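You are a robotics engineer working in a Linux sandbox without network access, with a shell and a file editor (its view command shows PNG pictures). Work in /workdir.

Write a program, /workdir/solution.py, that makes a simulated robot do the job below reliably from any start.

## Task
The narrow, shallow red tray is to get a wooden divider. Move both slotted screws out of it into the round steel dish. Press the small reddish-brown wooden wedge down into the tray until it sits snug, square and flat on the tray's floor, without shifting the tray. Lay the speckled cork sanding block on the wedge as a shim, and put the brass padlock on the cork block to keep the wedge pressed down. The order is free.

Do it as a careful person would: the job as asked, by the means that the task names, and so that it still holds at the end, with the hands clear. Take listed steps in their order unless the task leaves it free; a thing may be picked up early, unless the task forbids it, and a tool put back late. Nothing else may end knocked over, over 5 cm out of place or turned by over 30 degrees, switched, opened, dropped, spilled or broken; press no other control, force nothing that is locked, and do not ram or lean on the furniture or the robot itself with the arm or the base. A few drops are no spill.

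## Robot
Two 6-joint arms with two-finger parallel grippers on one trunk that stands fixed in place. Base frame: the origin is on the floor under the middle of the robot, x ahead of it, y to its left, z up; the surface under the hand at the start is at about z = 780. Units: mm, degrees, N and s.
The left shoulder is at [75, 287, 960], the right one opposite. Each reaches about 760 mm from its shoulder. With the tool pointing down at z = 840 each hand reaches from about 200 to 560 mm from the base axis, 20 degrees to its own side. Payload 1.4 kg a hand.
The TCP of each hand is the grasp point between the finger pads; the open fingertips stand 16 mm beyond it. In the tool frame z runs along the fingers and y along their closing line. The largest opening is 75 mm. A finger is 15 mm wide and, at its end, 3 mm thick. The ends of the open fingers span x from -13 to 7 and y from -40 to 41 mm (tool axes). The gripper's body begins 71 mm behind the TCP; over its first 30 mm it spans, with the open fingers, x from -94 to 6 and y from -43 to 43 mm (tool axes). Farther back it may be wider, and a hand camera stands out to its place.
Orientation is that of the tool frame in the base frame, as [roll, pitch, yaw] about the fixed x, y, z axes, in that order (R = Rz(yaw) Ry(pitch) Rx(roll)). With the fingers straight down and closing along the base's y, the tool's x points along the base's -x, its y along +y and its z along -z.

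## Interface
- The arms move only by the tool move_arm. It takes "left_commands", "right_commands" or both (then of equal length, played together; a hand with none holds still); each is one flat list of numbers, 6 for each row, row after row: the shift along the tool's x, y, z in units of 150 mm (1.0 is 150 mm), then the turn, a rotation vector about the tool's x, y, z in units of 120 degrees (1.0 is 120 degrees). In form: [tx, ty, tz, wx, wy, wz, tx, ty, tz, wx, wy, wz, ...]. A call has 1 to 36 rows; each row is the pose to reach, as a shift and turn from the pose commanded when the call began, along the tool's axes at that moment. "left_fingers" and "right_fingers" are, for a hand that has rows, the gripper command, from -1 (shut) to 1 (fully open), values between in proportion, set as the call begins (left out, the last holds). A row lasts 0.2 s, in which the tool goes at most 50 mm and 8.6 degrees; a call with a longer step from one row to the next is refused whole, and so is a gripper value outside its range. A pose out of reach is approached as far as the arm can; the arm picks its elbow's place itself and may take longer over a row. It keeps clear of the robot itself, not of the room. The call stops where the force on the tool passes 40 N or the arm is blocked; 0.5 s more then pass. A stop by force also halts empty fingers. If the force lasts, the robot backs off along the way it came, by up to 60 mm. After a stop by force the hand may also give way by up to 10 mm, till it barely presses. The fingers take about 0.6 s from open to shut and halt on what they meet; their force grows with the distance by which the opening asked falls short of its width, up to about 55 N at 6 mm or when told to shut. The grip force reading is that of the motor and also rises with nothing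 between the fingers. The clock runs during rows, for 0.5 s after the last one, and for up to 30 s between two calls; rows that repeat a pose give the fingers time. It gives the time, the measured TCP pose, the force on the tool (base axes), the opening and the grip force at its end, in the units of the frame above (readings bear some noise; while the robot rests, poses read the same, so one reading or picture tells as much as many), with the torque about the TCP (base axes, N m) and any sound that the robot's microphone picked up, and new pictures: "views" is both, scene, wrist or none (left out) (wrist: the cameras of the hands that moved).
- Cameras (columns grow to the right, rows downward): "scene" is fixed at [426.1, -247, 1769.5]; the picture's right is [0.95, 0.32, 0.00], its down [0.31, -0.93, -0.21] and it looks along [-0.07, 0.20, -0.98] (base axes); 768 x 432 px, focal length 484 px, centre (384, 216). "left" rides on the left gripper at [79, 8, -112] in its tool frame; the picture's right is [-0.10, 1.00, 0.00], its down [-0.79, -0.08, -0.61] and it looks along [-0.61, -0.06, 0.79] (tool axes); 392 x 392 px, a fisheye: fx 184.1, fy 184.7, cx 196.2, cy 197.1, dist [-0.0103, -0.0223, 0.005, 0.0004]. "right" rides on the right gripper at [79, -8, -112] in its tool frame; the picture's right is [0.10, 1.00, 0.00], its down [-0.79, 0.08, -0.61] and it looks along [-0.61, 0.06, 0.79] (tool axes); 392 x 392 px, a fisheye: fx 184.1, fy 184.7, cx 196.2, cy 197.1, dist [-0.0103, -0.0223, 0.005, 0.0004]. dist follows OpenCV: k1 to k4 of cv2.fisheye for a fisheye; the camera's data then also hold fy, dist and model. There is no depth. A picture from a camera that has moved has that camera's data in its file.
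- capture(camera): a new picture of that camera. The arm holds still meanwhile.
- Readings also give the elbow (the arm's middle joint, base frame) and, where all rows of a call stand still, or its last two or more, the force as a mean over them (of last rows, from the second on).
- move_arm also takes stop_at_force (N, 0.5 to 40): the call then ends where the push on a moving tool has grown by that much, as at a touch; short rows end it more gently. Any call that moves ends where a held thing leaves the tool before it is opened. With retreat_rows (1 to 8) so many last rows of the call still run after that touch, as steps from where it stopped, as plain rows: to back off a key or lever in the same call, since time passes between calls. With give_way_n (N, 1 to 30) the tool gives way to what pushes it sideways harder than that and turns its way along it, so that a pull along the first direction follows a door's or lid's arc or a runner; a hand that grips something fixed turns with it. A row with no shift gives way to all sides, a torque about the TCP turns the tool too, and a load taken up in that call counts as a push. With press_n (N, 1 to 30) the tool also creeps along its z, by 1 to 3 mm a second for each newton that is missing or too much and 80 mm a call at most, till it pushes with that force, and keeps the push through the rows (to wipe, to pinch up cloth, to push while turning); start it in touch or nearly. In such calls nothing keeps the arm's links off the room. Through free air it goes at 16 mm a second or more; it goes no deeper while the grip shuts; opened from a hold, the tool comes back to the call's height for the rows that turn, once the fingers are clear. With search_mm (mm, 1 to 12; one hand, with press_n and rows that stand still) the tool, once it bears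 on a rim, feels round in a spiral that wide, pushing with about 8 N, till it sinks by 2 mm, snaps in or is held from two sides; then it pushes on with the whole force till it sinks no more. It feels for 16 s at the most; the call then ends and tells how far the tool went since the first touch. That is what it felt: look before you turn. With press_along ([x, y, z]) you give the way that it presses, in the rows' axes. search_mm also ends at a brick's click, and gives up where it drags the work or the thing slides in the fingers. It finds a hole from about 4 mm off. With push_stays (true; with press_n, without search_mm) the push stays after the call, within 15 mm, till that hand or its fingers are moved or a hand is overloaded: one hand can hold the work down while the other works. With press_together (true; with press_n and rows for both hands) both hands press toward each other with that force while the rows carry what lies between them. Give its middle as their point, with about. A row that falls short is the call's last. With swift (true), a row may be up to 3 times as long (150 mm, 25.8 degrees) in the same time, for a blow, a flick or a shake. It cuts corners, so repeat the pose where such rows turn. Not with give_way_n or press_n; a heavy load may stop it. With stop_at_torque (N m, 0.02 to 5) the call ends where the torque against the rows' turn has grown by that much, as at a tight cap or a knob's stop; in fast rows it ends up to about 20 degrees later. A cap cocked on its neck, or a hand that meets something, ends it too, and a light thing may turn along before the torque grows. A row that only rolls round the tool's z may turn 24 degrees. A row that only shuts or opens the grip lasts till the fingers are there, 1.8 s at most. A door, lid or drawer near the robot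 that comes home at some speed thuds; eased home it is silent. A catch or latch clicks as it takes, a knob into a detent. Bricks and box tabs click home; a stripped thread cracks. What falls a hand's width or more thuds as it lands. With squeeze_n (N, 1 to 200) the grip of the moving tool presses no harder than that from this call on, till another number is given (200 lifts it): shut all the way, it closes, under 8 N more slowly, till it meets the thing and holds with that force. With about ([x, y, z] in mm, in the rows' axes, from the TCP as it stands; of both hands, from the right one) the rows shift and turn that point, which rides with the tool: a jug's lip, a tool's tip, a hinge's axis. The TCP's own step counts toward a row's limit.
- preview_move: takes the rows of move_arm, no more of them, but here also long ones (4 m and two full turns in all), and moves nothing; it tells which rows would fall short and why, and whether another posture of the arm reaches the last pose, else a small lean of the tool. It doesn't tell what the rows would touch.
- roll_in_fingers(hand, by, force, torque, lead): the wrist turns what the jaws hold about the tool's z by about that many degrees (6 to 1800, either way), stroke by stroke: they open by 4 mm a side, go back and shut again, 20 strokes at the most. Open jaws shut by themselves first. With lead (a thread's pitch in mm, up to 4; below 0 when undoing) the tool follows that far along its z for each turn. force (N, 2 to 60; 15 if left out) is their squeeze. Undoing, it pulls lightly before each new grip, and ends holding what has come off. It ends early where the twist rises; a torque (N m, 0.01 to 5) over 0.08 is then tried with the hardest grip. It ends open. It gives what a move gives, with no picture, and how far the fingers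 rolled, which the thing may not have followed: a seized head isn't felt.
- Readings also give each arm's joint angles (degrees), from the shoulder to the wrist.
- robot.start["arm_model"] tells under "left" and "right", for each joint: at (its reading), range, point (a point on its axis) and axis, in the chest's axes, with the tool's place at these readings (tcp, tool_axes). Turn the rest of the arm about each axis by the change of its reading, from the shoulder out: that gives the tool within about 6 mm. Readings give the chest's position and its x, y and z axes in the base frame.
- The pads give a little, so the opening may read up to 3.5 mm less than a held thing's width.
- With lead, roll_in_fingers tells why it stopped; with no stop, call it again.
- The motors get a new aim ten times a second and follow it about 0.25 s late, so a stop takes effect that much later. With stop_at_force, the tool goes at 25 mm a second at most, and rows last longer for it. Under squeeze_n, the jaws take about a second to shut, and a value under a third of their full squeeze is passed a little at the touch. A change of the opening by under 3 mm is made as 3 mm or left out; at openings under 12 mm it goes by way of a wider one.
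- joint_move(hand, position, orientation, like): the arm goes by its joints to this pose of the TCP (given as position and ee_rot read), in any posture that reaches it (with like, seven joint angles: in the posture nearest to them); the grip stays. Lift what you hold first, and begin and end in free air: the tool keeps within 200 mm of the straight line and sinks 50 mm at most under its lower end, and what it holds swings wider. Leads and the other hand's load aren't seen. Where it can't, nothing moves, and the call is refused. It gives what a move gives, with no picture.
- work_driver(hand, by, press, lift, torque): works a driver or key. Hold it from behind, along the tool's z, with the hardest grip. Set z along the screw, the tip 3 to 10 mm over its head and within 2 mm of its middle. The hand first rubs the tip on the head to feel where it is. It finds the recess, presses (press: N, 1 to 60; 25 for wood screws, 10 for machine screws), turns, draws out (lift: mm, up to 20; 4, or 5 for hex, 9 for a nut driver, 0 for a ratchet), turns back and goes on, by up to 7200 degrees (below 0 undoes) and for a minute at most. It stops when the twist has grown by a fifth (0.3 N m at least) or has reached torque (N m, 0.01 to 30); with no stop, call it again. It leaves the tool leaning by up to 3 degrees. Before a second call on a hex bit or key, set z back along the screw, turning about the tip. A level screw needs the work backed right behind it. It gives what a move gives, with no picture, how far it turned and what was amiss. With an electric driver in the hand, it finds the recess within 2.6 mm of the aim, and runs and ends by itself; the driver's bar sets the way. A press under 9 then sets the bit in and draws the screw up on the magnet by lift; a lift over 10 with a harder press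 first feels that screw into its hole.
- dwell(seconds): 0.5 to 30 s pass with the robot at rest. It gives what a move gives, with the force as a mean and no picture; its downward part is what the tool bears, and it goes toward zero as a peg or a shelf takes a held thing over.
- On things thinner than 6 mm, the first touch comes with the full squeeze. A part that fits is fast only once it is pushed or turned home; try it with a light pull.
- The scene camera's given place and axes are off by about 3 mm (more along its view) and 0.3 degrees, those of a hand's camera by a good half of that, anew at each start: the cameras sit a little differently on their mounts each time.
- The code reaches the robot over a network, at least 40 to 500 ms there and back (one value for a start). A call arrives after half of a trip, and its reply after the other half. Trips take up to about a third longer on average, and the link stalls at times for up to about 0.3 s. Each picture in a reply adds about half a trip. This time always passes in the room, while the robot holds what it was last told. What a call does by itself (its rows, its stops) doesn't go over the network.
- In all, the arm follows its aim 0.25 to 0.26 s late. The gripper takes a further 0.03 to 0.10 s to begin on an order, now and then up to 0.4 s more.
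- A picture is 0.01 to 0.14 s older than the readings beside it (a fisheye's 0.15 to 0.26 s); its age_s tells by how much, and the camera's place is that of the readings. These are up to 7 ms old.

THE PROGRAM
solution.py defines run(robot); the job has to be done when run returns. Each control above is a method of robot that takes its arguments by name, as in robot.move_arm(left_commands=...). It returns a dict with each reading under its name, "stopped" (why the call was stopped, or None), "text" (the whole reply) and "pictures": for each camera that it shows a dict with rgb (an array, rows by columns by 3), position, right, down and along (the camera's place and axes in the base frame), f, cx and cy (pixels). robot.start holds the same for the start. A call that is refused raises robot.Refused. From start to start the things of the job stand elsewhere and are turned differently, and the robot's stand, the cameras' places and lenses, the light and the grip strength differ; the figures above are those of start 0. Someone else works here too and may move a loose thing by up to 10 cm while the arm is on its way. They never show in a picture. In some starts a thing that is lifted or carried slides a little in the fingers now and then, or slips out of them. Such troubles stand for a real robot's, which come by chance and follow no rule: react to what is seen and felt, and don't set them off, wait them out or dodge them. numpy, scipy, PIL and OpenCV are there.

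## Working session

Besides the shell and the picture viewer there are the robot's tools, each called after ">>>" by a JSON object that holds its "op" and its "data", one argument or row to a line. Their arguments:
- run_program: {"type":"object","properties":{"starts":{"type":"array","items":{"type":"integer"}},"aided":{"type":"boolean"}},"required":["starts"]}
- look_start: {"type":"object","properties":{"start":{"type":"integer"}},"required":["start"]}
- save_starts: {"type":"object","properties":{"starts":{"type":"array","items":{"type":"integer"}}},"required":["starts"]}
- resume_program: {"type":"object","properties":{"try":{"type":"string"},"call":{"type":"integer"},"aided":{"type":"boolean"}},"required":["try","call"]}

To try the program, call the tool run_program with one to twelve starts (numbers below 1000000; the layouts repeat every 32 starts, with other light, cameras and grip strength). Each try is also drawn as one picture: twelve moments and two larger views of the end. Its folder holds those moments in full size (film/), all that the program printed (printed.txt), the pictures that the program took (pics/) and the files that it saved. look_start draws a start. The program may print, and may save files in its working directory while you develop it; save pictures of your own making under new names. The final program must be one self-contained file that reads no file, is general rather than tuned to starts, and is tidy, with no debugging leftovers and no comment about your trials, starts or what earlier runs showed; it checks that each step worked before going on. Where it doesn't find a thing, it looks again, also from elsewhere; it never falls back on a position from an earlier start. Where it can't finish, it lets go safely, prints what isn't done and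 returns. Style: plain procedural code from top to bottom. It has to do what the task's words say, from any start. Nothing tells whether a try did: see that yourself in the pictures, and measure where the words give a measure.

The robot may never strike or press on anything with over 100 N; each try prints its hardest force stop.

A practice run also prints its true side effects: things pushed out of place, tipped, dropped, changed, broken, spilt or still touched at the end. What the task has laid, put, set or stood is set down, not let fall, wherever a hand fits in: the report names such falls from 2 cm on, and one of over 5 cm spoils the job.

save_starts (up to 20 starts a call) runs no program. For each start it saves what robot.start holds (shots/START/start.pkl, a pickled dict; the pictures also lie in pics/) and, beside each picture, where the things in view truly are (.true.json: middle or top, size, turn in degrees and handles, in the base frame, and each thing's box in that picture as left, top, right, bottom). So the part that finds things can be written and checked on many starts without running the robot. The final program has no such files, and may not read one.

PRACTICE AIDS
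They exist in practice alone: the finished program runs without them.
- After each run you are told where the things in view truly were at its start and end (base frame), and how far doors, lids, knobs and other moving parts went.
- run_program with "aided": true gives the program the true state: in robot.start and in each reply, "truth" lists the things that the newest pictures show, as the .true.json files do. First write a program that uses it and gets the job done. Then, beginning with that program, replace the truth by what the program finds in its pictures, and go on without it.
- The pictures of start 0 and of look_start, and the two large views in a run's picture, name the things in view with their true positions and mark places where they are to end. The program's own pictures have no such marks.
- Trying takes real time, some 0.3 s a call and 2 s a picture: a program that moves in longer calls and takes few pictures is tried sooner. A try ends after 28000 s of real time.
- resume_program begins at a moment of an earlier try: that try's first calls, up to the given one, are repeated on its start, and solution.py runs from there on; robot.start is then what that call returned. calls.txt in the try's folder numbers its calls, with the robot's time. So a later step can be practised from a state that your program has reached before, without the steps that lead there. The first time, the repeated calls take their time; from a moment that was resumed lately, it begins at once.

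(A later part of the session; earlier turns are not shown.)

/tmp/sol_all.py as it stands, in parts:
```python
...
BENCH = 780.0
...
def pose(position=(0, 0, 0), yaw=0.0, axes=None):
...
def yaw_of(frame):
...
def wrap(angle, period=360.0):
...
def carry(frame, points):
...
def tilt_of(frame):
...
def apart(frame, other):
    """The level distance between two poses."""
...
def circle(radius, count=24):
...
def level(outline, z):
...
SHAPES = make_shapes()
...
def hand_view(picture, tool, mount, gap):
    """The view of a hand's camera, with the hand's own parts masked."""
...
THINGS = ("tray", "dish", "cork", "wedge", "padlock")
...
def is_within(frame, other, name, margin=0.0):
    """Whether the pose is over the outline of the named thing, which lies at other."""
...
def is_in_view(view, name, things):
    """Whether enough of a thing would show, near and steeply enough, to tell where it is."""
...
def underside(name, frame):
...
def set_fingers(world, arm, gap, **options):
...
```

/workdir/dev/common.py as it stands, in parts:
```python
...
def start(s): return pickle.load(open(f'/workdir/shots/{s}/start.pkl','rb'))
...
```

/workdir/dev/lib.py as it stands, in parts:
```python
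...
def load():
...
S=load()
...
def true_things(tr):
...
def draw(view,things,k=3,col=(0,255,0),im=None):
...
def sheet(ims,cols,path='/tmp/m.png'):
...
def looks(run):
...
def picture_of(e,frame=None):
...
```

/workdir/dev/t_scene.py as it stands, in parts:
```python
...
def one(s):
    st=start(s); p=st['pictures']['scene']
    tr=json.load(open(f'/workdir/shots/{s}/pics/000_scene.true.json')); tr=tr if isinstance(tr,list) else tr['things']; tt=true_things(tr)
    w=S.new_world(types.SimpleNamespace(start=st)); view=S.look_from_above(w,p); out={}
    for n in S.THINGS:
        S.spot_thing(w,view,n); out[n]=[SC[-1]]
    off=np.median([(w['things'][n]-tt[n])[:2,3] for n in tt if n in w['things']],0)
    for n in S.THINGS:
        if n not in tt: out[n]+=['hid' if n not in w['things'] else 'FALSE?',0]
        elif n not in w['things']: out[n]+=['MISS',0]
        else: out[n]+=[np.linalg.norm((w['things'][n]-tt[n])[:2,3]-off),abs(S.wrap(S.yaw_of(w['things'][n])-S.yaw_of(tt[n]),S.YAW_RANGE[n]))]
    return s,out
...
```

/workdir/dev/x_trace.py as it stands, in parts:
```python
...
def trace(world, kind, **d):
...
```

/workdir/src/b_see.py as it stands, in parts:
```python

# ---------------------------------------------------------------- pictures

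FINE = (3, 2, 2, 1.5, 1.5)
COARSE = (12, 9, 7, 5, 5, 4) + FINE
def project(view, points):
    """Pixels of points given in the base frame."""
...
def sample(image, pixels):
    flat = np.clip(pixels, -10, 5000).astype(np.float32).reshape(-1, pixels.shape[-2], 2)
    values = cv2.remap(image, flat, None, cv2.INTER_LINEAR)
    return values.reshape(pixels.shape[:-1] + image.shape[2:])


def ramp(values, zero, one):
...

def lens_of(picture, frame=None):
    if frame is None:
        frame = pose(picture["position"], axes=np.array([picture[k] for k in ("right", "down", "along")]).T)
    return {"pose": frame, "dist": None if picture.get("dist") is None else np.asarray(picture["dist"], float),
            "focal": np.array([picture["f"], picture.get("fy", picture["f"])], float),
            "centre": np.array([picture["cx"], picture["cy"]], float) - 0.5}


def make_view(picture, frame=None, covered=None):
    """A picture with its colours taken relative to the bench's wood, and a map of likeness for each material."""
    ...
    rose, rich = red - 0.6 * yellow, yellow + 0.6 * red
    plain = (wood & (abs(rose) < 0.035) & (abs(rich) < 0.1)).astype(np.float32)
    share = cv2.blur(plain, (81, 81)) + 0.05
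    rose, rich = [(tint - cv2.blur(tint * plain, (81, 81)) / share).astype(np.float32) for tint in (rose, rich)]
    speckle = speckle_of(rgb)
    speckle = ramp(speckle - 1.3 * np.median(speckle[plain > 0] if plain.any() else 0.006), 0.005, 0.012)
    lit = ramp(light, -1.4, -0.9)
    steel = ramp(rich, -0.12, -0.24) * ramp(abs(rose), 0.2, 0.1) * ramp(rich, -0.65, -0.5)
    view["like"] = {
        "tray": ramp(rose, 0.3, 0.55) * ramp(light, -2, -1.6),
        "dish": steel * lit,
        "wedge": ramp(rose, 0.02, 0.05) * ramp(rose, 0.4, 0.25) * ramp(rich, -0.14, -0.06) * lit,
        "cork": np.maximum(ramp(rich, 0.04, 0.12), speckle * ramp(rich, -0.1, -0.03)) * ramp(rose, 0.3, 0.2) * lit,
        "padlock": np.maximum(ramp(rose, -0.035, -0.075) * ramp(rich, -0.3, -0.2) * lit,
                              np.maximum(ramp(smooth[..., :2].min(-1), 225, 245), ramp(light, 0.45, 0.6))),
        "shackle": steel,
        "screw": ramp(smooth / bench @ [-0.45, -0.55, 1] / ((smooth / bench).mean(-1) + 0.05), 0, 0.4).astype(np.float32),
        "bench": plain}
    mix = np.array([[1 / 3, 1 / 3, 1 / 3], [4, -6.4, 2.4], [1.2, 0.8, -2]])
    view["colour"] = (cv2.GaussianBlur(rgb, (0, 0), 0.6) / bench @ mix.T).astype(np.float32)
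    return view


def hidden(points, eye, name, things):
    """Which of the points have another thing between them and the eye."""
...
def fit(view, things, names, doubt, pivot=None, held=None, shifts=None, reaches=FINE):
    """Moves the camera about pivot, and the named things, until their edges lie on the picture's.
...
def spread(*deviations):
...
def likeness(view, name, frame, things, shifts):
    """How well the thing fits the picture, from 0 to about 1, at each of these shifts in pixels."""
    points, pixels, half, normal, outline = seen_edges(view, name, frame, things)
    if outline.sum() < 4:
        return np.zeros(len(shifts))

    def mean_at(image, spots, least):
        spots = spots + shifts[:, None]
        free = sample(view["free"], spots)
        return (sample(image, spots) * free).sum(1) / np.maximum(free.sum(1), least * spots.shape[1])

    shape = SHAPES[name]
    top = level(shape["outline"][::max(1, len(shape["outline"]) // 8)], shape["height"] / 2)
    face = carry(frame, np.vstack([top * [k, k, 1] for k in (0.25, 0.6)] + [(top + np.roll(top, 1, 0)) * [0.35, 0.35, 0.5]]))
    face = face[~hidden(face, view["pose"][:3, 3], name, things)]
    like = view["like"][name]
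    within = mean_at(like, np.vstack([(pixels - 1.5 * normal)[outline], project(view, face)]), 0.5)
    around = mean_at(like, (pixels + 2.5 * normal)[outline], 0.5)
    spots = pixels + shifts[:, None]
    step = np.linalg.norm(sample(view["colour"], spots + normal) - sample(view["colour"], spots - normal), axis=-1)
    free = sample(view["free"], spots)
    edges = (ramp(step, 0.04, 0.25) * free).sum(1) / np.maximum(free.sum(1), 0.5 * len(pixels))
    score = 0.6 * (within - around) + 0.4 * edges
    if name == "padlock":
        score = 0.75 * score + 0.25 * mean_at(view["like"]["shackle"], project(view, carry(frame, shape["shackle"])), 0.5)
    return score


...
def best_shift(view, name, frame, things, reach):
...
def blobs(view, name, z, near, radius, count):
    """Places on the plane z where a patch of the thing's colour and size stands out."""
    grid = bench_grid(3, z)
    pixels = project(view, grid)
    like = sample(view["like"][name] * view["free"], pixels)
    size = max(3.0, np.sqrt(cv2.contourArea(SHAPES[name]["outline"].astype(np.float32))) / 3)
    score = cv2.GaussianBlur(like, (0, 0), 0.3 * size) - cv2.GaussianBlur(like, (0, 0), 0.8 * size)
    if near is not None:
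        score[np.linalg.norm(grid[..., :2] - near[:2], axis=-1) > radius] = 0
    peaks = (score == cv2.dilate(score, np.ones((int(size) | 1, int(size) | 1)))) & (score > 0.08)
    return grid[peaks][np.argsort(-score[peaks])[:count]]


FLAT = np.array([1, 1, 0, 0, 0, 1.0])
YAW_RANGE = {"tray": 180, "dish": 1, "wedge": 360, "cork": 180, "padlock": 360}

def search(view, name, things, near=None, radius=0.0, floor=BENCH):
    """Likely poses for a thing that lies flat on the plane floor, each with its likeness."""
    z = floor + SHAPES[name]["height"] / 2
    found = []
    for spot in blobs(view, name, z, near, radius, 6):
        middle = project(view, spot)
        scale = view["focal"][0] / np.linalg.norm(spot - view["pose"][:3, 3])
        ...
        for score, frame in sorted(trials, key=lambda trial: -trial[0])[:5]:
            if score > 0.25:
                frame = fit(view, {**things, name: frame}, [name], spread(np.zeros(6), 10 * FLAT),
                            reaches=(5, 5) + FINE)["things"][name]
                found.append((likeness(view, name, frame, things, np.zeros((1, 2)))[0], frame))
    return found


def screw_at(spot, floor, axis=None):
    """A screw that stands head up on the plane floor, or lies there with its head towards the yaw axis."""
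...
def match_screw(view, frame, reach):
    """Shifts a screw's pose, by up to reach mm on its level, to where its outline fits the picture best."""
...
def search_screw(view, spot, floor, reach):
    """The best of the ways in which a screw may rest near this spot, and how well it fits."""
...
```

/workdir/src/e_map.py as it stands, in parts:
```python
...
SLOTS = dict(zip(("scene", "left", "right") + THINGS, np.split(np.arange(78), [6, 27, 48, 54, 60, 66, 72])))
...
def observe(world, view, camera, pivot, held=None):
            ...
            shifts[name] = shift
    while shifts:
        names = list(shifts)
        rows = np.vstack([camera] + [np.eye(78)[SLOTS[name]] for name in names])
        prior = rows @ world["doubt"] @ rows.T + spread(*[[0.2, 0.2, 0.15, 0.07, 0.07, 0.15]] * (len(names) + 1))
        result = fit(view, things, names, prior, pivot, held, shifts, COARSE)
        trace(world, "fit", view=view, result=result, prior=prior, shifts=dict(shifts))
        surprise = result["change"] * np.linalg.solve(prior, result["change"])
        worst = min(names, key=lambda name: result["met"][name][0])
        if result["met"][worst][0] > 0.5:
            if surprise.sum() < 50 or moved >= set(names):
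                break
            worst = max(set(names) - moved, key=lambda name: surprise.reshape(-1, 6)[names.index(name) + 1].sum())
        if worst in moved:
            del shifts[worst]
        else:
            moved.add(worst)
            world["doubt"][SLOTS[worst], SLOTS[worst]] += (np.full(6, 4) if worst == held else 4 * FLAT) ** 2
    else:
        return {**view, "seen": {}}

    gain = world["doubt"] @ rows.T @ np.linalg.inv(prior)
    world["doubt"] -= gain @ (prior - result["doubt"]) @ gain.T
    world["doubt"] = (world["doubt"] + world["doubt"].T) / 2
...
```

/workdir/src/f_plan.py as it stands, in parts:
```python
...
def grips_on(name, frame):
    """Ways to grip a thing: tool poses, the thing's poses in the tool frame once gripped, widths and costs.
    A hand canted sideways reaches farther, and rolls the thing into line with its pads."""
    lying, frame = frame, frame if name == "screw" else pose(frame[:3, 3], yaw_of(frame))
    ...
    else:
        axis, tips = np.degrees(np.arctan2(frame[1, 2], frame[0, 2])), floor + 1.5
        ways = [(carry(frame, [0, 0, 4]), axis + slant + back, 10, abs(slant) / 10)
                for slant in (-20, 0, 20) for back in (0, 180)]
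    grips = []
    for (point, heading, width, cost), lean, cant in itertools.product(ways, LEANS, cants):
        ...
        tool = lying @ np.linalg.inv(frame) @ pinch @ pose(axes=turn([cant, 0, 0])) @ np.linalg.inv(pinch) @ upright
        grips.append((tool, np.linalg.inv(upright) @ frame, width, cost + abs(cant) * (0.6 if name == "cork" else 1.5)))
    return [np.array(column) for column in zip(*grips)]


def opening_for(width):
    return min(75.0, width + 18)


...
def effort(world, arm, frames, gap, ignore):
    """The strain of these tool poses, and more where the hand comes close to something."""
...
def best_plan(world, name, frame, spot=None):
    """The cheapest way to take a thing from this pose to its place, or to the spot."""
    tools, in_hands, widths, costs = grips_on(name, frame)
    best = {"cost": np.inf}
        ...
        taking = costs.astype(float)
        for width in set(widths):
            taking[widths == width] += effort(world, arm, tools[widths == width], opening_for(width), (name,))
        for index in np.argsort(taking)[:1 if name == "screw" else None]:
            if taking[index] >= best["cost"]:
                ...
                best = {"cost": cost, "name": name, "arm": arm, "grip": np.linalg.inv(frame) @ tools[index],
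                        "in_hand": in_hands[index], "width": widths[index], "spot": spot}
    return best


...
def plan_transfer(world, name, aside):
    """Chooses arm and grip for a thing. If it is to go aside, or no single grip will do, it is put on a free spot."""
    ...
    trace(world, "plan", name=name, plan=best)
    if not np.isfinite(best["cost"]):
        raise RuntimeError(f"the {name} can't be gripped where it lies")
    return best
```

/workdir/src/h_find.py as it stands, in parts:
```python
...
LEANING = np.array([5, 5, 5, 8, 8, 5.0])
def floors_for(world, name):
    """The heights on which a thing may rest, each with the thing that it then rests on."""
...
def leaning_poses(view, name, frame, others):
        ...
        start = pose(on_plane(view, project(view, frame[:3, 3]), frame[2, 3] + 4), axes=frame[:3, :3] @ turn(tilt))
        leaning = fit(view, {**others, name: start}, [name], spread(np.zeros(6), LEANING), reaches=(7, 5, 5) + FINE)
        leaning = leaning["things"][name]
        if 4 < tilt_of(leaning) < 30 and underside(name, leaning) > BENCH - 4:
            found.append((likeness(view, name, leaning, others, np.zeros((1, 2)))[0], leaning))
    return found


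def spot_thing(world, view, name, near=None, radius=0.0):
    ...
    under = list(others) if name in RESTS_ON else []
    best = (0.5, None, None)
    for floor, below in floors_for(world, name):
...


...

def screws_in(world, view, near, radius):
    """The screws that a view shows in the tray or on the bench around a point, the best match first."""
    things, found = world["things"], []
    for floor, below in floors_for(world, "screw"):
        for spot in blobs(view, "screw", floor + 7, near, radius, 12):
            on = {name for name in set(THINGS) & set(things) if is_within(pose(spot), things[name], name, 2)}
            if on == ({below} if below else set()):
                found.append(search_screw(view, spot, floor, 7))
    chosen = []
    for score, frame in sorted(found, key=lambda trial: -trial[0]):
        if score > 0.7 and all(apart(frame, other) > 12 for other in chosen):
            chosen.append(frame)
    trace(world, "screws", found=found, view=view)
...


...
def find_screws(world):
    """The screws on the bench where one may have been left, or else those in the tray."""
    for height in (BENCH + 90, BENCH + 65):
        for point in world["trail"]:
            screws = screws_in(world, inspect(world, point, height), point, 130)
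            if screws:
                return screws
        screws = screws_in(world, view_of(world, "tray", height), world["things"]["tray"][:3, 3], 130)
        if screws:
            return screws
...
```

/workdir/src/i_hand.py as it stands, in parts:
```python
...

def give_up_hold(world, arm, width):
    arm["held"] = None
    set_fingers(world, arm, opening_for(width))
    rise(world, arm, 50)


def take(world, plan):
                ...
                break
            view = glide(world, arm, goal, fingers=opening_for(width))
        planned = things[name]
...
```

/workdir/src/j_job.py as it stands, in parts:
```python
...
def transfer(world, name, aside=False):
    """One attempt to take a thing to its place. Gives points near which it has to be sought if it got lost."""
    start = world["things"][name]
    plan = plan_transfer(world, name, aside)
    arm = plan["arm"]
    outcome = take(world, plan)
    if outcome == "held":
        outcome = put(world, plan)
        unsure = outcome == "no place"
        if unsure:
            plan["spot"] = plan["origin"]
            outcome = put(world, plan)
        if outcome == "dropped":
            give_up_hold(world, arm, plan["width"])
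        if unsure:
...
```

```bash
cd /workdir/dev; cat > t_like.py <<'EOF'
from lib import *
n=sys.argv[1]; ims=[]
for s in map(int,sys.argv[2:]):
    p=start(s)['pictures']['scene']; v=S.make_view(p)
    tr=json.load(open(f'/workdir/shots/{s}/pics/000_scene.true.json')); tr=tr if isinstance(tr,list) else tr['things']; tt=true_things(tr)
    c=S.project(v,tt[n][:3,3]).astype(int); r=int(v['focal'][0]/484*42)
    col=[]
    for im in (v['rgb'][:,:,::-1].astype(np.uint8),np.repeat((v['like'][n]*255).astype(np.uint8)[...,None],3,2)):
        im=cv2.copyMakeBorder(im,200,200,200,200,0)
        col.append(cv2.resize(im[200+c[1]-r:200+c[1]+r,200+c[0]-r:200+c[0]+r],(210,210),interpolation=cv2.INTER_CUBIC))
    cv2.putText(col[0],str(s),(2,14),0,.5,(0,255,255),1); ims.append(np.vstack(col))
sheet(ims,6)
EOF
python t_like.py cork 2 17 18 27 28 22
```

```text
(no output)
```

View /tmp/m.png

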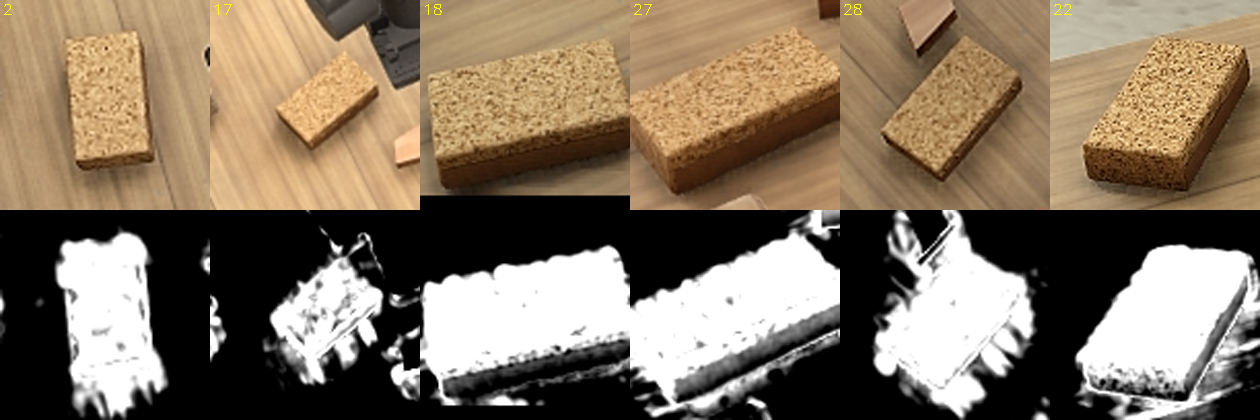

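```bash
cd /workdir/dev; cat > t_set.py <<'EOF'
from lib import *
import os
# wrist views with true poses of all things, expressed in the map's frame
def build(runs,step=1):
    D=[]
    for d in sorted(sum([glob.glob(f'/workdir/runs/{r}_start*') for r in runs],[])):
        if not os.path.exists(d+'/looks.pkl'): continue
        for e in pickle.load(open(d+'/looks.pkl','rb'))[::step]:
            tr=e['truth'] or []; tt=true_things(tr)
            if not tt or e['held']: continue
            ref=[n for n in e['seen'] if n in tt and n!='cork']
            off=np.median([(e['seen'][n]-tt[n])[:3,3] for n in ref],0)*[1,1,0] if ref else None
            if off is None: continue
            D.append(dict(run=os.path.basename(d),n=e['n'],jpg=e['jpg'],lens=e['lens'],pose=e['pose'],mount=e['mount'],gap=e['gap'],seen=list(e['seen']),true={n:S.pose(off)@T for n,T in tt.items()}))
    return D
def view_of(e): return S.hand_view(picture_of(e),e['pose']@np.linalg.inv(e['mount']),e['mount'],e['gap'])
if __name__=='__main__':
    D=build(sys.argv[1:]); pickle.dump(D,open('/tmp/set.pkl','wb')); print(len(D))
EOF
python t_set.py 012 013; python - <<'EOF'
from lib import *
from t_set import view_of
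D=pickle.load(open('/tmp/set.pkl','rb')); R=[]
for e in D:
    if 'cork' in e['true'] and S.apart(e['pose']@np.linalg.inv(e['mount']),e['true']['cork'])<110:
        v=view_of(e)
        if S.is_in_view(v,'cork',e['true']):
            sc,sh=S.best_shift(v,'cork',e['true']['cork'],e['true'],6); R.append((sc,e,v))
print(len(R),np.percentile([r[0] for r in R],[0,5,10,25,50,75]))
R.sort(key=lambda r:r[0]); ims=[]; seen=set()
for sc,e,v in R:
    if e['run'] in seen or len(ims)==6: continue
    seen.add(e['run']); a=draw(v,{'cork':e['true']['cork']},1); b=np.repeat((v['like']['cork']*v['free']*255).astype(np.uint8)[...,None],3,2)
    cv2.putText(a,f"{e['run'][9:]} {e['n']} {sc:.2f}",(2,14),0,.5,(0,255,255),1); ims.append(np.hstack([a[:290,35:360],b[:290,35:360]]))
sheet(ims,2)
EOF
```

```text
663
126 [0.37 0.47 0.52 0.58 0.66 0.71]
```

View /tmp/m.png

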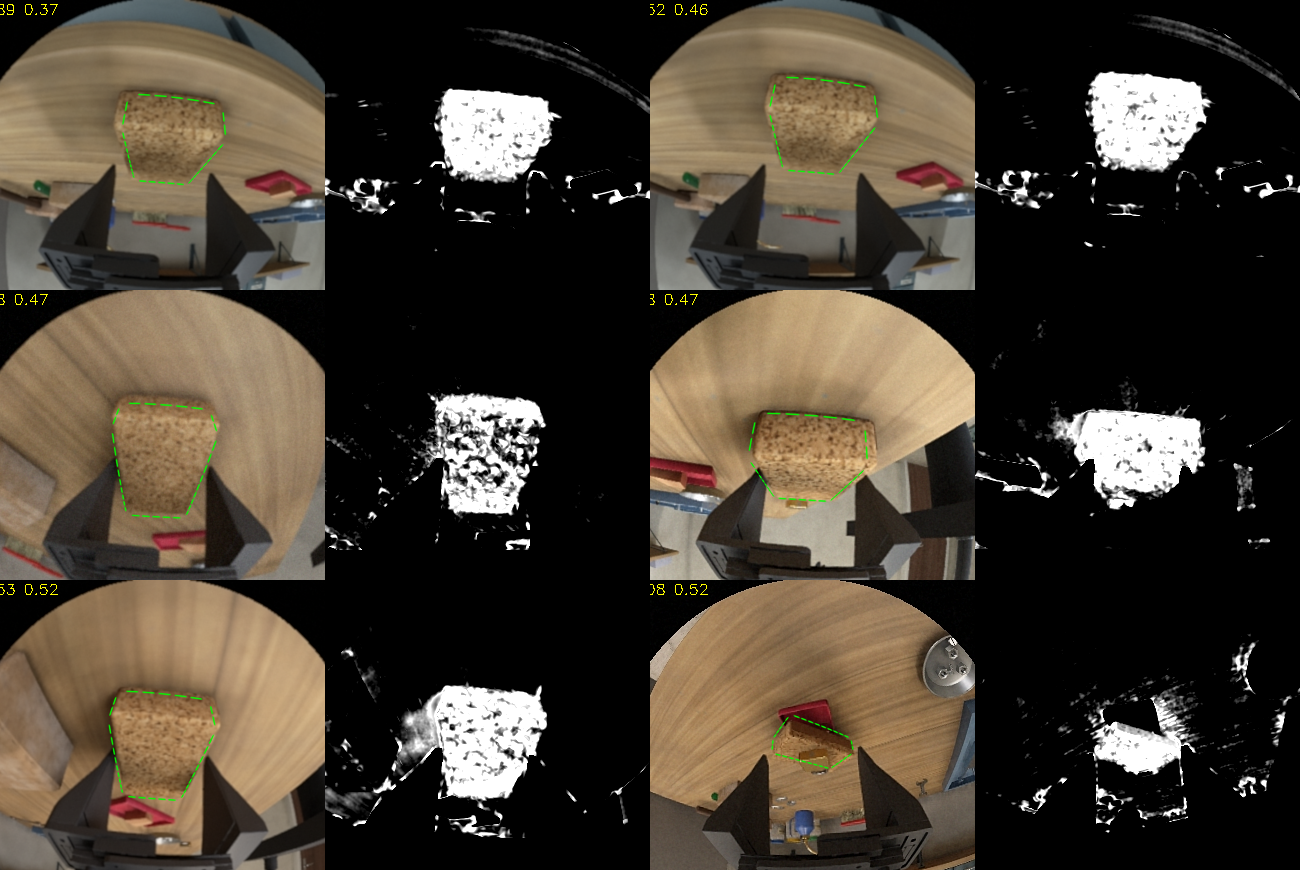

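```bash
cd /workdir/dev; cat > t_wrist.py <<'EOF'
from lib import *
from t_set import view_of
from multiprocessing import Pool
D=pickle.load(open('/tmp/set.pkl','rb')); name=sys.argv[1]
def one(i):
    e=D[i]; v=view_of(e); T=e['true'][name]; others={n:F for n,F in e['true'].items() if n!=name}
    if not S.is_in_view(v,name,e['true']): return None
    sc,sh=S.best_shift(v,name,T,e['true'],6)
    found=S.search(v,name,others,T[:3,3]+[40,30,0],200,T[2,3]-S.SHAPES[name]['height']/2)
    if not found: return sc,0,99,0,0
    s,F=max(found,key=lambda t:t[0]); false=max([a for a,G in found if S.apart(G,T)>35 and not any(S.is_within(G,others[o],o,8) for o in others)],default=0)
    return sc,s,S.apart(F,T),abs(S.wrap(S.yaw_of(F)-S.yaw_of(T),S.YAW_RANGE[name])),false
if __name__=='__main__':
    idx=[i for i,e in enumerate(D) if name in e['true'] and S.apart(e['pose']@np.linalg.inv(e['mount']),e['true'][name])<130 and (e['pose']@np.linalg.inv(e['mount']))[2,3]>835]
    idx=idx[::max(1,len(idx)//90)]
    R=Pool(2).map(one,idx); keep=[(i,r) for i,r in zip(idx,R) if r]; A=np.array([r for i,r in keep])
    print(len(A),'at truth',np.percentile(A[:,0],[0,5,25,50]),'search',np.percentile(A[:,1],[0,5,25,50]),'err',np.percentile(A[:,2],[50,90,100]),'yaw',np.percentile(A[:,3],[50,90,100]),'false',np.percentile(A[:,4],[50,90,100]))
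    print('bad',[(D[i]['run'][2:].replace('_start','/'),D[i]['n'],round(float(r[1]),2),round(r[2]),round(r[3])) for i,r in keep if r[1]<.5 or r[2]>7 or r[3]>8][:14])
EOF
export OMP_NUM_THREADS=1 OPENBLAS_NUM_THREADS=1; python t_wrist.py cork; cd ..; python - <<'EOF'
def sub(f, a, b, n=1):
    s=open(f).read(); assert s.count(a)==n, (f, a, s.count(a)); open(f,'w').write(s.replace(a,b))
sub('src/b_see.py','''    like = view["like"][name]
    within = mean_at(like, np.vstack([(pixels - 1.5 * normal)[outline], project(view, face)]), 0.5)
    around = mean_at(like, (pixels + 2.5 * normal)[outline], 0.5)
''','''    like, margin, edge_share = view["like"][name], *((2.0, 0.25) if name == "cork" else (1.0, 0.4))
    within = mean_at(like, np.vstack([(pixels - 1.5 * margin * normal)[outline], project(view, face)]), 0.5)
    around = mean_at(like, (pixels + 2.5 * margin * normal)[outline], 0.5)
''')
sub('src/b_see.py','score = 0.6 * (within - around) + 0.4 * edges','score = (1 - edge_share) * (within - around) + edge_share * edges')
EOF
cd dev; python t_wrist.py cork;  python t_scene.py 2>&1 | sed 's/np.float64//g;s/np.float32//g' | grep cork; python t_wrist.py wedge; python t_wrist.py padlock
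```

```text
112 at truth [0.46 0.52 0.6  0.67] search [0.3  0.42 0.55 0.64] err [  1.84   7.35 162.18] yaw [ 0.56  1.69 65.61] false [0.05 0.36 0.46]
bad [('2/1', 4, 0.49, 1, 4), ('2/11', 146, 0.4, 8, 0), ('2/15', 66, 0.35, 29, 66), ('2/15', 67, 0.46, 13, 0), ('2/2', 110, 0.3, 20, 63), ('2/26', 61, 0.56, 7, 0), ('3/10', 53, 0.64, 8, 0), ('3/11', 83, 0.43, 21, 1), ('3/11', 84, 0.39, 6, 1), ('3/4', 73, 0.54, 7, 1), ('3/4', 108, 0.49, 12, 4), ('3/5', 49, 0.51, 158, 54), ('3/5', 50, 0.46, 156, 53), ('3/8', 4, 0.46, 4, 0)]
112 at truth [0.51 0.62 0.79 0.83] search [0.31 0.51 0.71 0.8 ] err [ 1.72  8.1  26.08] yaw [ 0.58  1.8  89.25] false [0.04 0.37 0.47]
bad [('2/11', 145, 0.5, 16, 0), ('2/15', 66, 0.37, 26, 75), ('2/15', 67, 0.55, 15, 0), ('2/2', 110, 0.43, 23, 89), ('2/26', 61, 0.51, 14, 0), ('3/10', 53, 0.81, 8, 0), ('3/11', 83, 0.54, 21, 1), ('3/4', 73, 0.74, 7, 1), ('3/4', 84, 0.6, 11, 1), ('3/4', 108, 0.6, 9, 0), ('3/5', 50, 0.55, 12, 2), ('3/9', 57, 0.31, 13, 3), ('3/9', 69, 0.59, 16, 1)]
cork 28 scores [0.55 0.63 0.77] bad: [(2, (0.85), 11, 3), (17, (0.71), 12, 1), (18, (0.58), 6, 0), (28, (0.65), 10, 1)]
73 at truth [0.4  0.71 0.78 0.83] search [0.37 0.68 0.77 0.83] err [  0.88  25.85 214.16] yaw [  0.46  58.65 142.95] false [0.   0.12 0.41]
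bad [('2/1', 10, 0.37, 214, 143), ('2/11', 8, 0.96, 171, 119), ('2/11', 10, 0.93, 171, 119), ('2/11', 18, 0.88, 170, 117), ('2/11', 36, 0.95, 166, 128), ('2/11', 47, 0.94, 171, 119), ('2/15', 84, 0.45, 32, 105), ('3/11', 4, 0.92, 171, 72)]
98 at truth [0.64 0.77 0.84 0.88] search [0.66 0.74 0.81 0.88] err [ 1.35  2.79 15.87] yaw [0.81 2.2  8.19] false [0.   0.   0.67]
bad [('3/4', 91, 0.83, 8, 0), ('3/4', 108, 0.71, 16, 8)]
```

```bash
cd /workdir/dev; python - <<'EOF'
from lib import *
from t_set import view_of
D=pickle.load(open('/tmp/set.pkl','rb')); ims=[]
for run,n,name in (('012_start11',8,'wedge'),('012_start15',66,'cork'),('013_start9',57,'cork')):
    e=[e for e in D if e['run']==run and e['n']==n][0]; v=view_of(e); T=e['true'][name]; others={n:F for n,F in e['true'].items() if n!=name}
    found=S.search(v,name,others,T[:3,3]+[40,30,0],200,T[2,3]-S.SHAPES[name]['height']/2); s,F=max(found,key=lambda t:t[0])
    print(run,T[:3,3],F[:3,3],s,list(e['true']))
    ims.append(draw(v,{name:F},1,(255,0,255),draw(v,e['true'],1))[:300])
sheet(ims,3)
EOF
```

```text
012_start11 [497.96 -18.52 789.  ] [ 545.97 -182.83  789.  ] 0.9610358 ['dish', 'wedge', 'cork', 'padlock', 'tray']
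012_start15 [537.19  68.95 817.  ] [546.3   93.38 817.  ] 0.37049598 ['dish', 'wedge', 'cork', 'padlock', 'tray']
013_start9 [ 444.53 -263.32  795.  ] [ 453.54 -253.68  795.  ] 0.30511957 ['dish', 'wedge', 'cork', 'padlock', 'tray']
```

View /tmp/m.png

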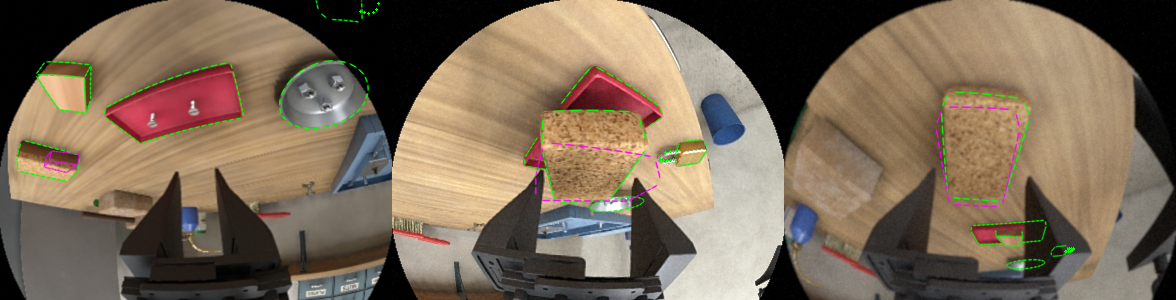

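```bash
cd /workdir; python - <<'EOF'
def sub(f, a, b, n=1):
    s=open(f).read(); assert s.count(a)==n, (f, a, s.count(a)); open(f,'w').write(s.replace(a,b))
sub('src/b_see.py','''            if score > 0.25:
                frame = fit(view, {**things, name: frame}, [name], spread(np.zeros(6), 10 * FLAT),
                            reaches=(5, 5) + FINE)["things"][name]
                found.append((likeness(view, name, frame, things, np.zeros((1, 2)))[0], frame))
    return found
''','''            if score > 0.2:
                found.append(refine(view, name, frame, things, 10 * FLAT, (5, 5) + FINE))
    for score, frame in sorted(found, key=lambda trial: -trial[0])[:3]:
        for _ in range(2):
            found.append(refine(view, name, frame, things, 15 * FLAT, (18, 15) + COARSE))
            frame = found[-1][1]
    return found
''')
sub('src/b_see.py','''def search(view''','''def refine(view, name, frame, things, deviations, reaches):
    """Fits one thing alone. Gives its likeness and its pose."""
    frame = fit(view, {**things, name: frame}, [name], spread(np.zeros(6), deviations), reaches=reaches)["things"][name]
    return likeness(view, name, frame, things, np.zeros((1, 2)))[0], frame


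def search(view''')
sub('src/h_find.py','''        leaning = fit(view, {**others, name: start}, [name], spread(np.zeros(6), LEANING), reaches=(7, 5, 5) + FINE)
        leaning = leaning["things"][name]
        if 4 < tilt_of(leaning) < 30 and underside(name, leaning) > BENCH - 4:
            found.append((likeness(view, name, leaning, others, np.zeros((1, 2)))[0], leaning))
    return found
''','''        found.append(refine(view, name, start, others, LEANING, (7, 5, 5) + FINE))
    return [(score, frame) for score, frame in found if 4 < tilt_of(frame) < 30 and underside(name, frame) > BENCH - 4]
''')
sub('src/e_map.py','''    while shifts:
        names = list(shifts)
        rows = np.vstack([camera] + [np.eye(78)[SLOTS[name]] for name in names])
        prior = rows @ world["doubt"] @ rows.T + spread(*[[0.2, 0.2, 0.15, 0.07, 0.07, 0.15]] * (len(names) + 1))
        result = fit(view, things, names, prior, pivot, held, shifts, COARSE)
        trace(world, "fit", view=view, result=result, prior=prior, shifts=dict(shifts))
        surprise = result["change"] * np.linalg.solve(prior, result["change"])
        worst = min(names, key=lambda name: result["met"][name][0])
        if result["met"][worst][0] > 0.5:
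            if surprise.sum() < 50 or moved >= set(names):
                break
            worst = max(set(names) - moved, key=lambda name: surprise.reshape(-1, 6)[names.index(name) + 1].sum())
        if worst in moved:
            del shifts[worst]
        else:
            moved.add(worst)
            world["doubt"][SLOTS[worst], SLOTS[worst]] += (np.full(6, 4) if worst == held else 4 * FLAT) ** 2
    else:
        return {**view, "seen": {}}

    gain = world["doubt"] @ rows.T @ np.linalg.inv(prior)
''','''
    def fit_all(loose):
        """Fits the things in view, supposing that the loose ones may have been moved."""
        doubt = world["doubt"].copy()
        for name in loose:
            doubt[SLOTS[name], SLOTS[name]] += (np.full(6, 4) if name == held else 4 * FLAT) ** 2
        rows = np.vstack([camera] + [np.eye(78)[SLOTS[name]] for name in shifts])
        prior = rows @ doubt @ rows.T + spread(*[[0.2, 0.2, 0.15, 0.07, 0.07, 0.15]] * (len(shifts) + 1))
        return doubt, rows, prior, fit(view, things, list(shifts), prior, pivot, held, shifts, COARSE)

    tried = set()
    while shifts:
        names = list(shifts)
        doubt, rows, prior, result = fit_all(moved)
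        trace(world, "fit", view=view, result=result, prior=prior, shifts=dict(shifts))
        met = {name: share for name, (share, _) in result["met"].items()}
        surprise = result["change"] * np.linalg.solve(prior, result["change"])
        worst = min(names, key=met.get)
        poor = [name for name in names if met[name] < 0.85 and name not in tried | moved]
        if poor:
            worst = min(poor, key=met.get)
            tried.add(worst)
            if fit_all(moved | {worst})[3]["met"][worst][0] > max(met[worst] + 0.13, 0.5):
                moved.add(worst)
        elif met[worst] <= 0.5:
            del shifts[worst]
            moved.discard(worst)
        elif surprise.sum() > 50 and not moved >= set(names):
            moved.add(max(set(names) - moved, key=lambda name: surprise.reshape(-1, 6)[names.index(name) + 1].sum()))
        else:
            break
    else:
        return {**view, "seen": {}}

    world["doubt"] = doubt
    gain = world["doubt"] @ rows.T @ np.linalg.inv(prior)
''')
EOF
cd dev; export OMP_NUM_THREADS=1 OPENBLAS_NUM_THREADS=1; python t_wrist.py cork; time python t_scene.py 2>&1 | sed 's/np.float64//g;s/np.float32//g'
```

```text
112 at truth [0.51 0.62 0.79 0.83] search [0.38 0.58 0.76 0.81] err [ 1.29  4.52 24.26] yaw [ 0.53  1.17 89.25] false [0.21 0.37 0.47]
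bad [('2/15', 66, 0.38, 24, 74), ('2/2', 110, 0.43, 23, 89), ('3/10', 53, 0.81, 8, 0), ('3/4', 108, 0.61, 9, 2)]
tray 32 scores [0.94 0.98 1.  ] bad: []
dish 28 scores [0.99 1.   1.  ] bad: [(7, (1.0), 5, 0), (18, (0.96), 5, 0), (22, (0.99), 5, 0), (31, (1.0), 4, 0)]
cork 28 scores [0.55 0.63 0.77] bad: [(2, (0.85), 11, 3), (17, (0.71), 12, 1), (18, (0.58), 6, 0), (28, (0.66), 10, 1)]
wedge 32 scores [0.65 0.77 0.87] bad: []
padlock 30 scores [0.7  0.81 0.89] bad: [(18, (0.96), 5, 2), (31, (0.88), 2, 7)]
real	0m31.232s
user	1m0.454s
sys	0m1.165s
```

```bash
cd /workdir/dev; cat > t_scr2.py <<'EOF'
from lib import *
from multiprocessing import Pool
D=pickle.load(open('/tmp/scr.pkl','rb'))
def maps(v):
    rgb=v['rgb']; sm=cv2.GaussianBlur(rgb,(0,0),0.6); med=cv2.medianBlur(sm.astype(np.uint8),17).astype(np.float32)
    d=np.log(sm+15)-np.log(med+15); odd=np.abs(d).max(-1)
    tint=np.linalg.norm(d-d.mean(-1,keepdims=True),axis=-1)
    a=v['like']['screw']; b=S.ramp(odd,0.08,0.45).astype(np.float32); c=S.ramp(tint,0.04,0.3).astype(np.float32)
    e=S.ramp(tint+0.4*np.abs(d.mean(-1)),0.06,0.35).astype(np.float32)
    return dict(a=a,b=b,c=c,e=e,ae=np.maximum(a,e),m=(a+e)/2)
def one(i):
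    d=D[i]; e=d['e']; v=S.hand_view(d['pic'],e['pose']@np.linalg.inv(e['mount']),e['mount'],e['gap']); out=[]
    M=maps(v)
    for P,tilt,yaw in d['screws']:
        if S.sample(v['free'],S.project(v,P[None]+[[0,0,6],[0,0,-5]])).min()<1: continue
        row={}
        for k,m in M.items():
            v['like']['screw']=m
            if tilt<30: s,F=S.match_screw(v,S.screw_at(P+[2,-2,0],784),8)
            else: s,F=max([S.match_screw(v,S.screw_at(P,784,ax),8) for ax in range(0,360,15)],key=lambda t:t[0])
            row[k]=(s,S.apart(F,S.pose(P)),np.degrees(np.arctan2(F[1,2],F[0,2])))
        out.append((e['tool'][2,3],tilt,row,d['run'],d['n']))
    return out
if __name__=='__main__':
    R=sum(Pool(2).map(one,range(len(D))),[])
    for lab,f in (('high',lambda r:r[0]>845 and r[1]<30),('16',lambda r:816<r[0]<=845 and r[1]<30),('0',lambda r:r[0]<=816 and r[1]<30),('lying',lambda r:r[1]>30)):
        Q=[r for r in R if f(r)]; print(lab,len(Q))
        for k in Q[0][2]:
            A=np.array([r[2][k] for r in Q]); print('  ',k,'score',np.percentile(A[:,0],[0,5,25,50]),'err',np.percentile(A[:,1],[50,90,100]), *([A[:,2].round().astype(int)] if lab=='lying' and k in ('a','e','m') else []))
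EOF
export OMP_NUM_THREADS=1 OPENBLAS_NUM_THREADS=1; python t_scr2.py
```

```text
high 192
   a score [0.91 0.94 0.96 0.97] err [1.2  1.97 5.14]
   b score [0.89 0.92 0.93 0.95] err [0.93 1.47 5.94]
   c score [0.87 0.89 0.91 0.93] err [0.96 1.48 5.94]
   e score [0.86 0.89 0.91 0.93] err [0.95 1.48 5.94]
   ae score [0.86 0.89 0.91 0.93] err [0.94 1.47 5.94]
   m score [0.9  0.93 0.94 0.95] err [1.05 1.63 5.94]
16 83
   a score [0.66 0.74 0.89 0.93] err [0.87 2.   7.29]
   b score [0.27 0.46 0.76 0.87] err [ 1.17  3.29 14.3 ]
   c score [0.49 0.54 0.8  0.9 ] err [ 1.1   2.6  33.35]
   e score [0.41 0.49 0.78 0.88] err [ 1.14  2.69 14.3 ]
   ae score [0.45 0.51 0.78 0.89] err [ 1.14  3.05 14.3 ]
   m score [0.56 0.63 0.86 0.91] err [0.86 1.84 7.2 ]
0 83
   a score [0.02 0.11 0.48 0.78] err [ 1.07  3.11 36.24]
   b score [0.24 0.34 0.58 0.73] err [ 1.23  9.11 43.64]
   c score [0.3  0.45 0.62 0.75] err [ 0.93  2.72 37.36]
   e score [0.33 0.44 0.62 0.77] err [ 1.05  3.53 46.17]
   ae score [0.34 0.47 0.63 0.77] err [ 1.05  3.51 37.36]
   m score [0.39 0.53 0.66 0.8 ] err [ 0.91  2.1  10.81]
lying 24
   a score [0.1  0.12 0.49 0.8 ] err [1.56 2.18 2.62] [ 30  30  15  15  15  15 -45 -45 -30 -45 -30 -45 -45 -45 -30 -45 -45 -45 -45 -45 -45 -45 -45 -45]
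   b score [0.79 0.82 0.87 0.89] err [1.28 1.97 3.54]
   c score [0.73 0.81 0.9  0.92] err [1.28 1.89 2.92]
   e score [0.82 0.85 0.89 0.93] err [1.28 1.89 2.7 ] [ 15  15  15  15  15  15 -45 -45 -45 -45 -45 -45 -45 -45 -30 -45 -30 -45 -45 -45 -30 -45 -45 -45]
   ae score [0.55 0.79 0.89 0.92] err [1.28 1.89 2.36]
   m score [0.75 0.8  0.89 0.93] err [1.28 1.89 2.36] [ 15  15  15  15  15  15 -45 -45 -45 -45 -45 -45 -45 -45 -30 -45 -30 -45 -45 -45 -45 -45 -45 -45]
```

```bash
cd /workdir; python - <<'EOF'
def sub(f, a, b, n=1):
    s=open(f).read(); assert s.count(a)==n, (f, a, s.count(a)); open(f,'w').write(s.replace(a,b))
sub('src/b_see.py','''        "screw": ramp(smooth / bench @ [-0.45, -0.55, 1] / ((smooth / bench).mean(-1) + 0.05), 0, 0.4).astype(np.float32),
''','''        "screw": ((ramp(blue, 0, 0.4) + ramp(oddness_of(rgb), 0.06, 0.35)) / 2).astype(np.float32),
''')
sub('src/b_see.py','''    view["like"] = {
''','''    blue = smooth / bench @ [-0.45, -0.55, 1] / ((smooth / bench).mean(-1) + 0.05)
    view["like"] = {
''')
sub('src/b_see.py','''def lens_of(''','''def oddness_of(rgb):
    """How much a pixel differs from its surroundings, in tint above all."""
    smooth = cv2.GaussianBlur(rgb, (0, 0), 0.6)
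    change = np.log(smooth + 15) - np.log(cv2.medianBlur(smooth.astype(np.uint8), 17) + 15.0)
    light = change.mean(-1)
    return np.linalg.norm(change - light[..., None], axis=-1) + 0.4 * abs(light)


def lens_of(''')
sub('src/h_find.py','''        for spot in blobs(view, "screw", floor + 7, near, radius, 12):
            on = {name for name in set(THINGS) & set(things) if is_within(pose(spot), things[name], name, 2)}
            if on == ({below} if below else set()):
                found.append(search_screw(view, spot, floor, 7))
''','''        def is_on_floor(frame):
            on = {name for name in set(THINGS) & set(things) if is_within(frame, things[name], name, -4 if below else 3)}
            return on == ({below} if below else set())

        spots = [spot for spot in blobs(view, "screw", floor + 5, near, radius, 80) if is_on_floor(pose(spot))]
        trials = [search_screw(view, spot, floor, 7) for spot in spots[:8]]
        found += [(score, frame) for score, frame in trials if is_on_floor(frame)]
''')
EOF
cd dev; cat > t_scr3.py <<'EOF'
from lib import *
from multiprocessing import Pool
D=pickle.load(open('/tmp/scr.pkl','rb')); FOUND=[]
S.trace=lambda w,k,**d: FOUND.__setitem__(slice(None),d['found']) if k=='screws' else None
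def one(i):
    d=D[i]; e=d['e']
    if e['tool'][2,3]<842: return None
    v=S.hand_view(d['pic'],e['pose']@np.linalg.inv(e['mount']),e['mount'],e['gap'])
    w={'things':{**{n:T for n,T in e['things'].items() if n!='screw'},'tray':d['tray']}}
    S.screws_in(w,v,d['tray'][:3,3],130); hits=[]
    for P,tilt,yaw in d['screws']:
        near=[(s,F) for s,F in FOUND if S.apart(F,S.pose(P))<12]
        s,F=max(near,key=lambda t:t[0]) if near else (0,np.eye(4)); hits.append((s,S.apart(F,S.pose(P)),(abs(F[2,2])>.7)==(tilt<30)))
    false=[(s,F[:3,3]) for s,F in FOUND if all(S.apart(F,S.pose(P))>12 for P,_,_ in d['screws'])]
    return d['run'],d['n'],hits,max(false,key=lambda t:t[0]) if false else (0,0),d['tray'][:3,3]
if __name__=='__main__':
    R=[r for r in Pool(2).map(one,range(len(D))) if r]; H=np.array([h for r in R for h in r[2]],float)
    print(len(H),'score',np.percentile(H[:,0],[0,2,10,50]),'err',np.percentile(H[:,1],[50,90,99]),'posture ok',H[:,2].mean())
    print([(r[0],r[1],np.round(h,2)) for r in R for h in r[2] if h[0]<.75 or h[1]>4 or not h[2]][:10])
    print('false',[(r[0][2:],r[1],round(r[3][0],2),(r[3][1]-r[4]).round()) for r in sorted(R,key=lambda r:-r[3][0]) if not (len(r[2])==1 and r[3][0]>.85 and r[3][1][2]>787)][:10])
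EOF
export OMP_NUM_THREADS=1 OPENBLAS_NUM_THREADS=1; time python t_scr3.py
```

```text
209 score [0.74 0.92 0.95 0.98] err [1.12 1.83 2.42] posture ok 1.0
[('012_start4', 42, array([1.  , 5.52, 1.  ])), ('013_start10', 19, array([0.74, 1.92, 1.  ]))]
false [('2_start1', 10, 0.93, array([ 65., -38.,  -3.])), ('1_start1', 16, 0.92, array([ 65., -38.,  -3.])), ('1_start1', 8, 0.92, array([82., 15., -3.])), ('2_start1', 5, 0.91, array([ 65., -41.,  -3.])), ('1_start1', 11, 0.91, array([81., 15., -3.])), ('1_start1', 27, 0.91, array([ 64., -37.,  -3.])), ('3_start9', 20, 0.9, array([75.,  3., -3.])), ('2_start4', 30, 0.9, array([82.,  7., -3.])), ('2_start4', 8, 0.89, array([81.,  8., -3.])), ('2_start4', 44, 0.89, array([76.,  3., -3.]))]
real	0m31.455s
user	0m57.834s
sys	0m1.903s
```

```bash
cd /workdir; python - <<'EOF'
def sub(f, a, b, n=1):
    s=open(f).read(); assert s.count(a)==n, (f, a, s.count(a)); open(f,'w').write(s.replace(a,b))
sub('src/h_find.py','''    things, found = world["things"], []
    for floor, below in floors_for(world, "screw"):
        def is_on_floor(frame):
            on = {name for name in set(THINGS) & set(things) if is_within(frame, things[name], name, -4 if below else 3)}
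            return on == ({below} if below else set())

        spots = [spot for spot in blobs(view, "screw", floor + 5, near, radius, 80) if is_on_floor(pose(spot))]
        trials = [search_screw(view, spot, floor, 7) for spot in spots[:8]]
        found += [(score, frame) for score, frame in trials if is_on_floor(frame)]
''','''    things, found = {name: frame for name, frame in world["things"].items() if name in THINGS}, []

    def can_be(spot, below):
        if below:
            return is_within(pose(spot), things[below], below, -4)
        return not hidden(spot + level(circle(2, 4), 0), view["pose"][:3, 3], None, things).any()

    for floor, below in floors_for(world, "screw"):
        spots = [spot for spot in blobs(view, "screw", floor + 5, near, radius, 80) if can_be(spot, below)]
        trials = [search_screw(view, spot, floor, 7) for spot in spots[:8]]
        found += [(score, frame) for score, frame in trials if can_be(frame[:3, 3], below)]
''')
EOF
cd dev; export OMP_NUM_THREADS=1 OPENBLAS_NUM_THREADS=1; sed -i 's/for r in sorted(R,key=lambda r:-r\[3\]\[0\]) if not.*$/for r in sorted(R,key=lambda r:-r[3][0])][:24])/' t_scr3.py; python t_scr3.py | sed 's/array//g; s/\. *,/,/g; s/ //g'
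```

```text
209score[0.770.930.950.98]err[1.152.744.17]postureok1.0
[('011_start1',12,([0.98,4.03,1.])),('012_start4',38,([1,4.21,1.])),('012_start4',42,([1,5.52,1.])),('012_start4',44,([0.99,4.18,1.]))]
false[('2_start4',39,1.01,([17,-5,4.])),('2_start1',4,1.01,([19,-4,4.])),('2_start4',43,1.01,([18,-5,4.])),('2_start4',19,1.0,([18,-6,4.])),('2_start4',4,1.0,([18,-5,4.])),('1_start1',5,1.0,([19,-4,4.])),('2_start4',24,1.0,([18,-5,4.])),('2_start4',34,0.99,([17,-5,4.])),('2_start4',14,0.99,([18,-5,4.])),('2_start4',42,0.97,([29,-13,1.])),('1_start1',27,0.75,([-92,81,-3.])),('1_start0',20,0.72,([62,-26,1.])),('2_start11',10,0.67,([20,15,1.])),('1_start1',11,0.67,([40,-12,1.])),('2_start11',20,0.67,([20,15,1.])),('3_start11',5,0.67,([21,14,1.])),('2_start11',5,0.65,([6,-37,1.])),('2_start15',16,0.64,([-106,25,-3.])),('2_start4',40,0.64,([50,-44,1.])),('2_start11',15,0.58,([6,-39,1.])),('2_start11',9,0.57,([7,-38,1.])),('2_start4',5,0.57,([37,-16,1.])),('1_start1',8,0.57,([40,-13,1.])),('2_start4',8,0.56,([38,-16,1.]))]
```

```bash
cd /workdir; python - <<'EOF'
def sub(f, a, b, n=1):
    s=open(f).read(); assert s.count(a)==n, (f, a, s.count(a)); open(f,'w').write(s.replace(a,b))
f='src/h_find.py'
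sub(f,'def screws_in(world, view, near, radius):','def screws_in(world, view, near, least):')
sub(f,'floor + 5, near, radius, 80)','floor + 5, near, 130, 80)')
sub(f,'if score > 0.7 and all(','if score > least and all(')
sub(f,'''    for height in (BENCH + 90, BENCH + 65):''','''    for height, least in ((BENCH + 90, 0.82), (BENCH + 65, 0.72)):''')
sub(f,'point, height), point, 130)','point, height), point, least)')
sub(f,'[:3, 3], 130)\n        if screws','[:3, 3], least)\n        if screws')
sub(f,'best = (0.5, None, None)','best = (0.55, None, None)')
f='src/b_see.py'
sub(f,'''    if near is not None:
        score[np.linalg.norm(grid[..., :2] - near[:2], axis=-1) > radius] = 0
''','''    score[np.hypot(grid[..., 0] - 75, abs(grid[..., 1]) - 287) > 700] = 0
    if near is not None:
        score[np.linalg.norm(grid[..., :2] - near[:2], axis=-1) > radius] = 0
''')
sub(f,'"""Places on the plane z where a patch','"""Places on the plane z, within the arms\' reach, where a patch')
f='src/f_plan.py'
sub(f,'''        ways = [(carry(frame, [0, 0, 4]), axis + slant + back, 10, abs(slant) / 10)
                for slant in (-20, 0, 20) for back in (0, 180)]
''','''        ways = [(carry(frame, [0, 0, 4]), axis + slant + back, 10, abs(slant) / 12)
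                for slant in (-40, -20, 0, 20, 40) for back in (0, 180)]
        ways += [(carry(frame, [0, aside, 0]), axis + back, 14, 5 + abs(aside) / 2) for aside in (-3, 0, 3) for back in (-90, 90)]
''')
sub(f,'''        grips.append((tool, np.linalg.inv(upright) @ frame, width, cost + abs(cant) * (0.6 if name == "cork" else 1.5)))
    return [np.array(column) for column in zip(*grips)]


def opening_for(width):
    return min(75.0, width + 18)
''','''        cost += abs(cant) * (0.6 if name == "cork" else 1.5)
        for opening, tight in ((min(75, width + 18), 0), (width + 9, 2.5)):
            grips.append((tool, np.linalg.inv(upright) @ frame, width, opening, cost + tight))
    return [np.array(column) for column in zip(*grips)]
''')
sub(f,'''the thing's poses in the tool frame once gripped, widths and costs.
    A hand''','''the thing's poses in the tool frame once gripped, widths, openings and costs.
    A hand''')
sub(f,'tools, in_hands, widths, costs = grips_on','tools, in_hands, widths, openings, costs = grips_on')
sub(f,'''        for width in set(widths):
            taking[widths == width] += effort(world, arm, tools[widths == width], opening_for(width), (name,))
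''','''        for opening in set(openings):
            taking[openings == opening] += effort(world, arm, tools[openings == opening], opening, (name,))
''')
sub(f,'"width": widths[index], "spot": spot}','"width": widths[index], "opening": openings[index], "spot": spot}')
sub(f,'''    if not np.isfinite(best["cost"]):
        raise RuntimeError(f"the {name} can't be gripped where it lies")
    return best''','''    return best if np.isfinite(best["cost"]) else None''')
f='src/i_hand.py'
sub(f,'''def give_up_hold(world, arm, width):
    arm["held"] = None
    set_fingers(world, arm, opening_for(width))
''','''def give_up_hold(world, plan):
    arm = plan["arm"]
    arm["held"] = None
    set_fingers(world, arm, plan["opening"])
''')
sub(f,'fingers=opening_for(width)','fingers=plan["opening"]')
sub(f,'give_up_hold(world, arm, width)','give_up_hold(world, plan)')
f='src/j_job.py'
sub(f,'give_up_hold(world, arm, plan["width"])','give_up_hold(world, plan)')
sub(f,'''    start = world["things"][name]
    plan = plan_transfer(world, name, aside)
    arm = plan["arm"]
''','''    plan = plan_transfer(world, name, aside)
    if plan is None and name != "screw":
        view_of(world, name, BENCH + 135)
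        plan = plan_transfer(world, name, aside)
    if plan is None:
        raise RuntimeError(f"the {name} can't be gripped where it lies")
    arm, start = plan["arm"], world["things"][name]
''')
EOF
dev/build.sh dev/x_trace.py
```

```text
1636 solution.py
```

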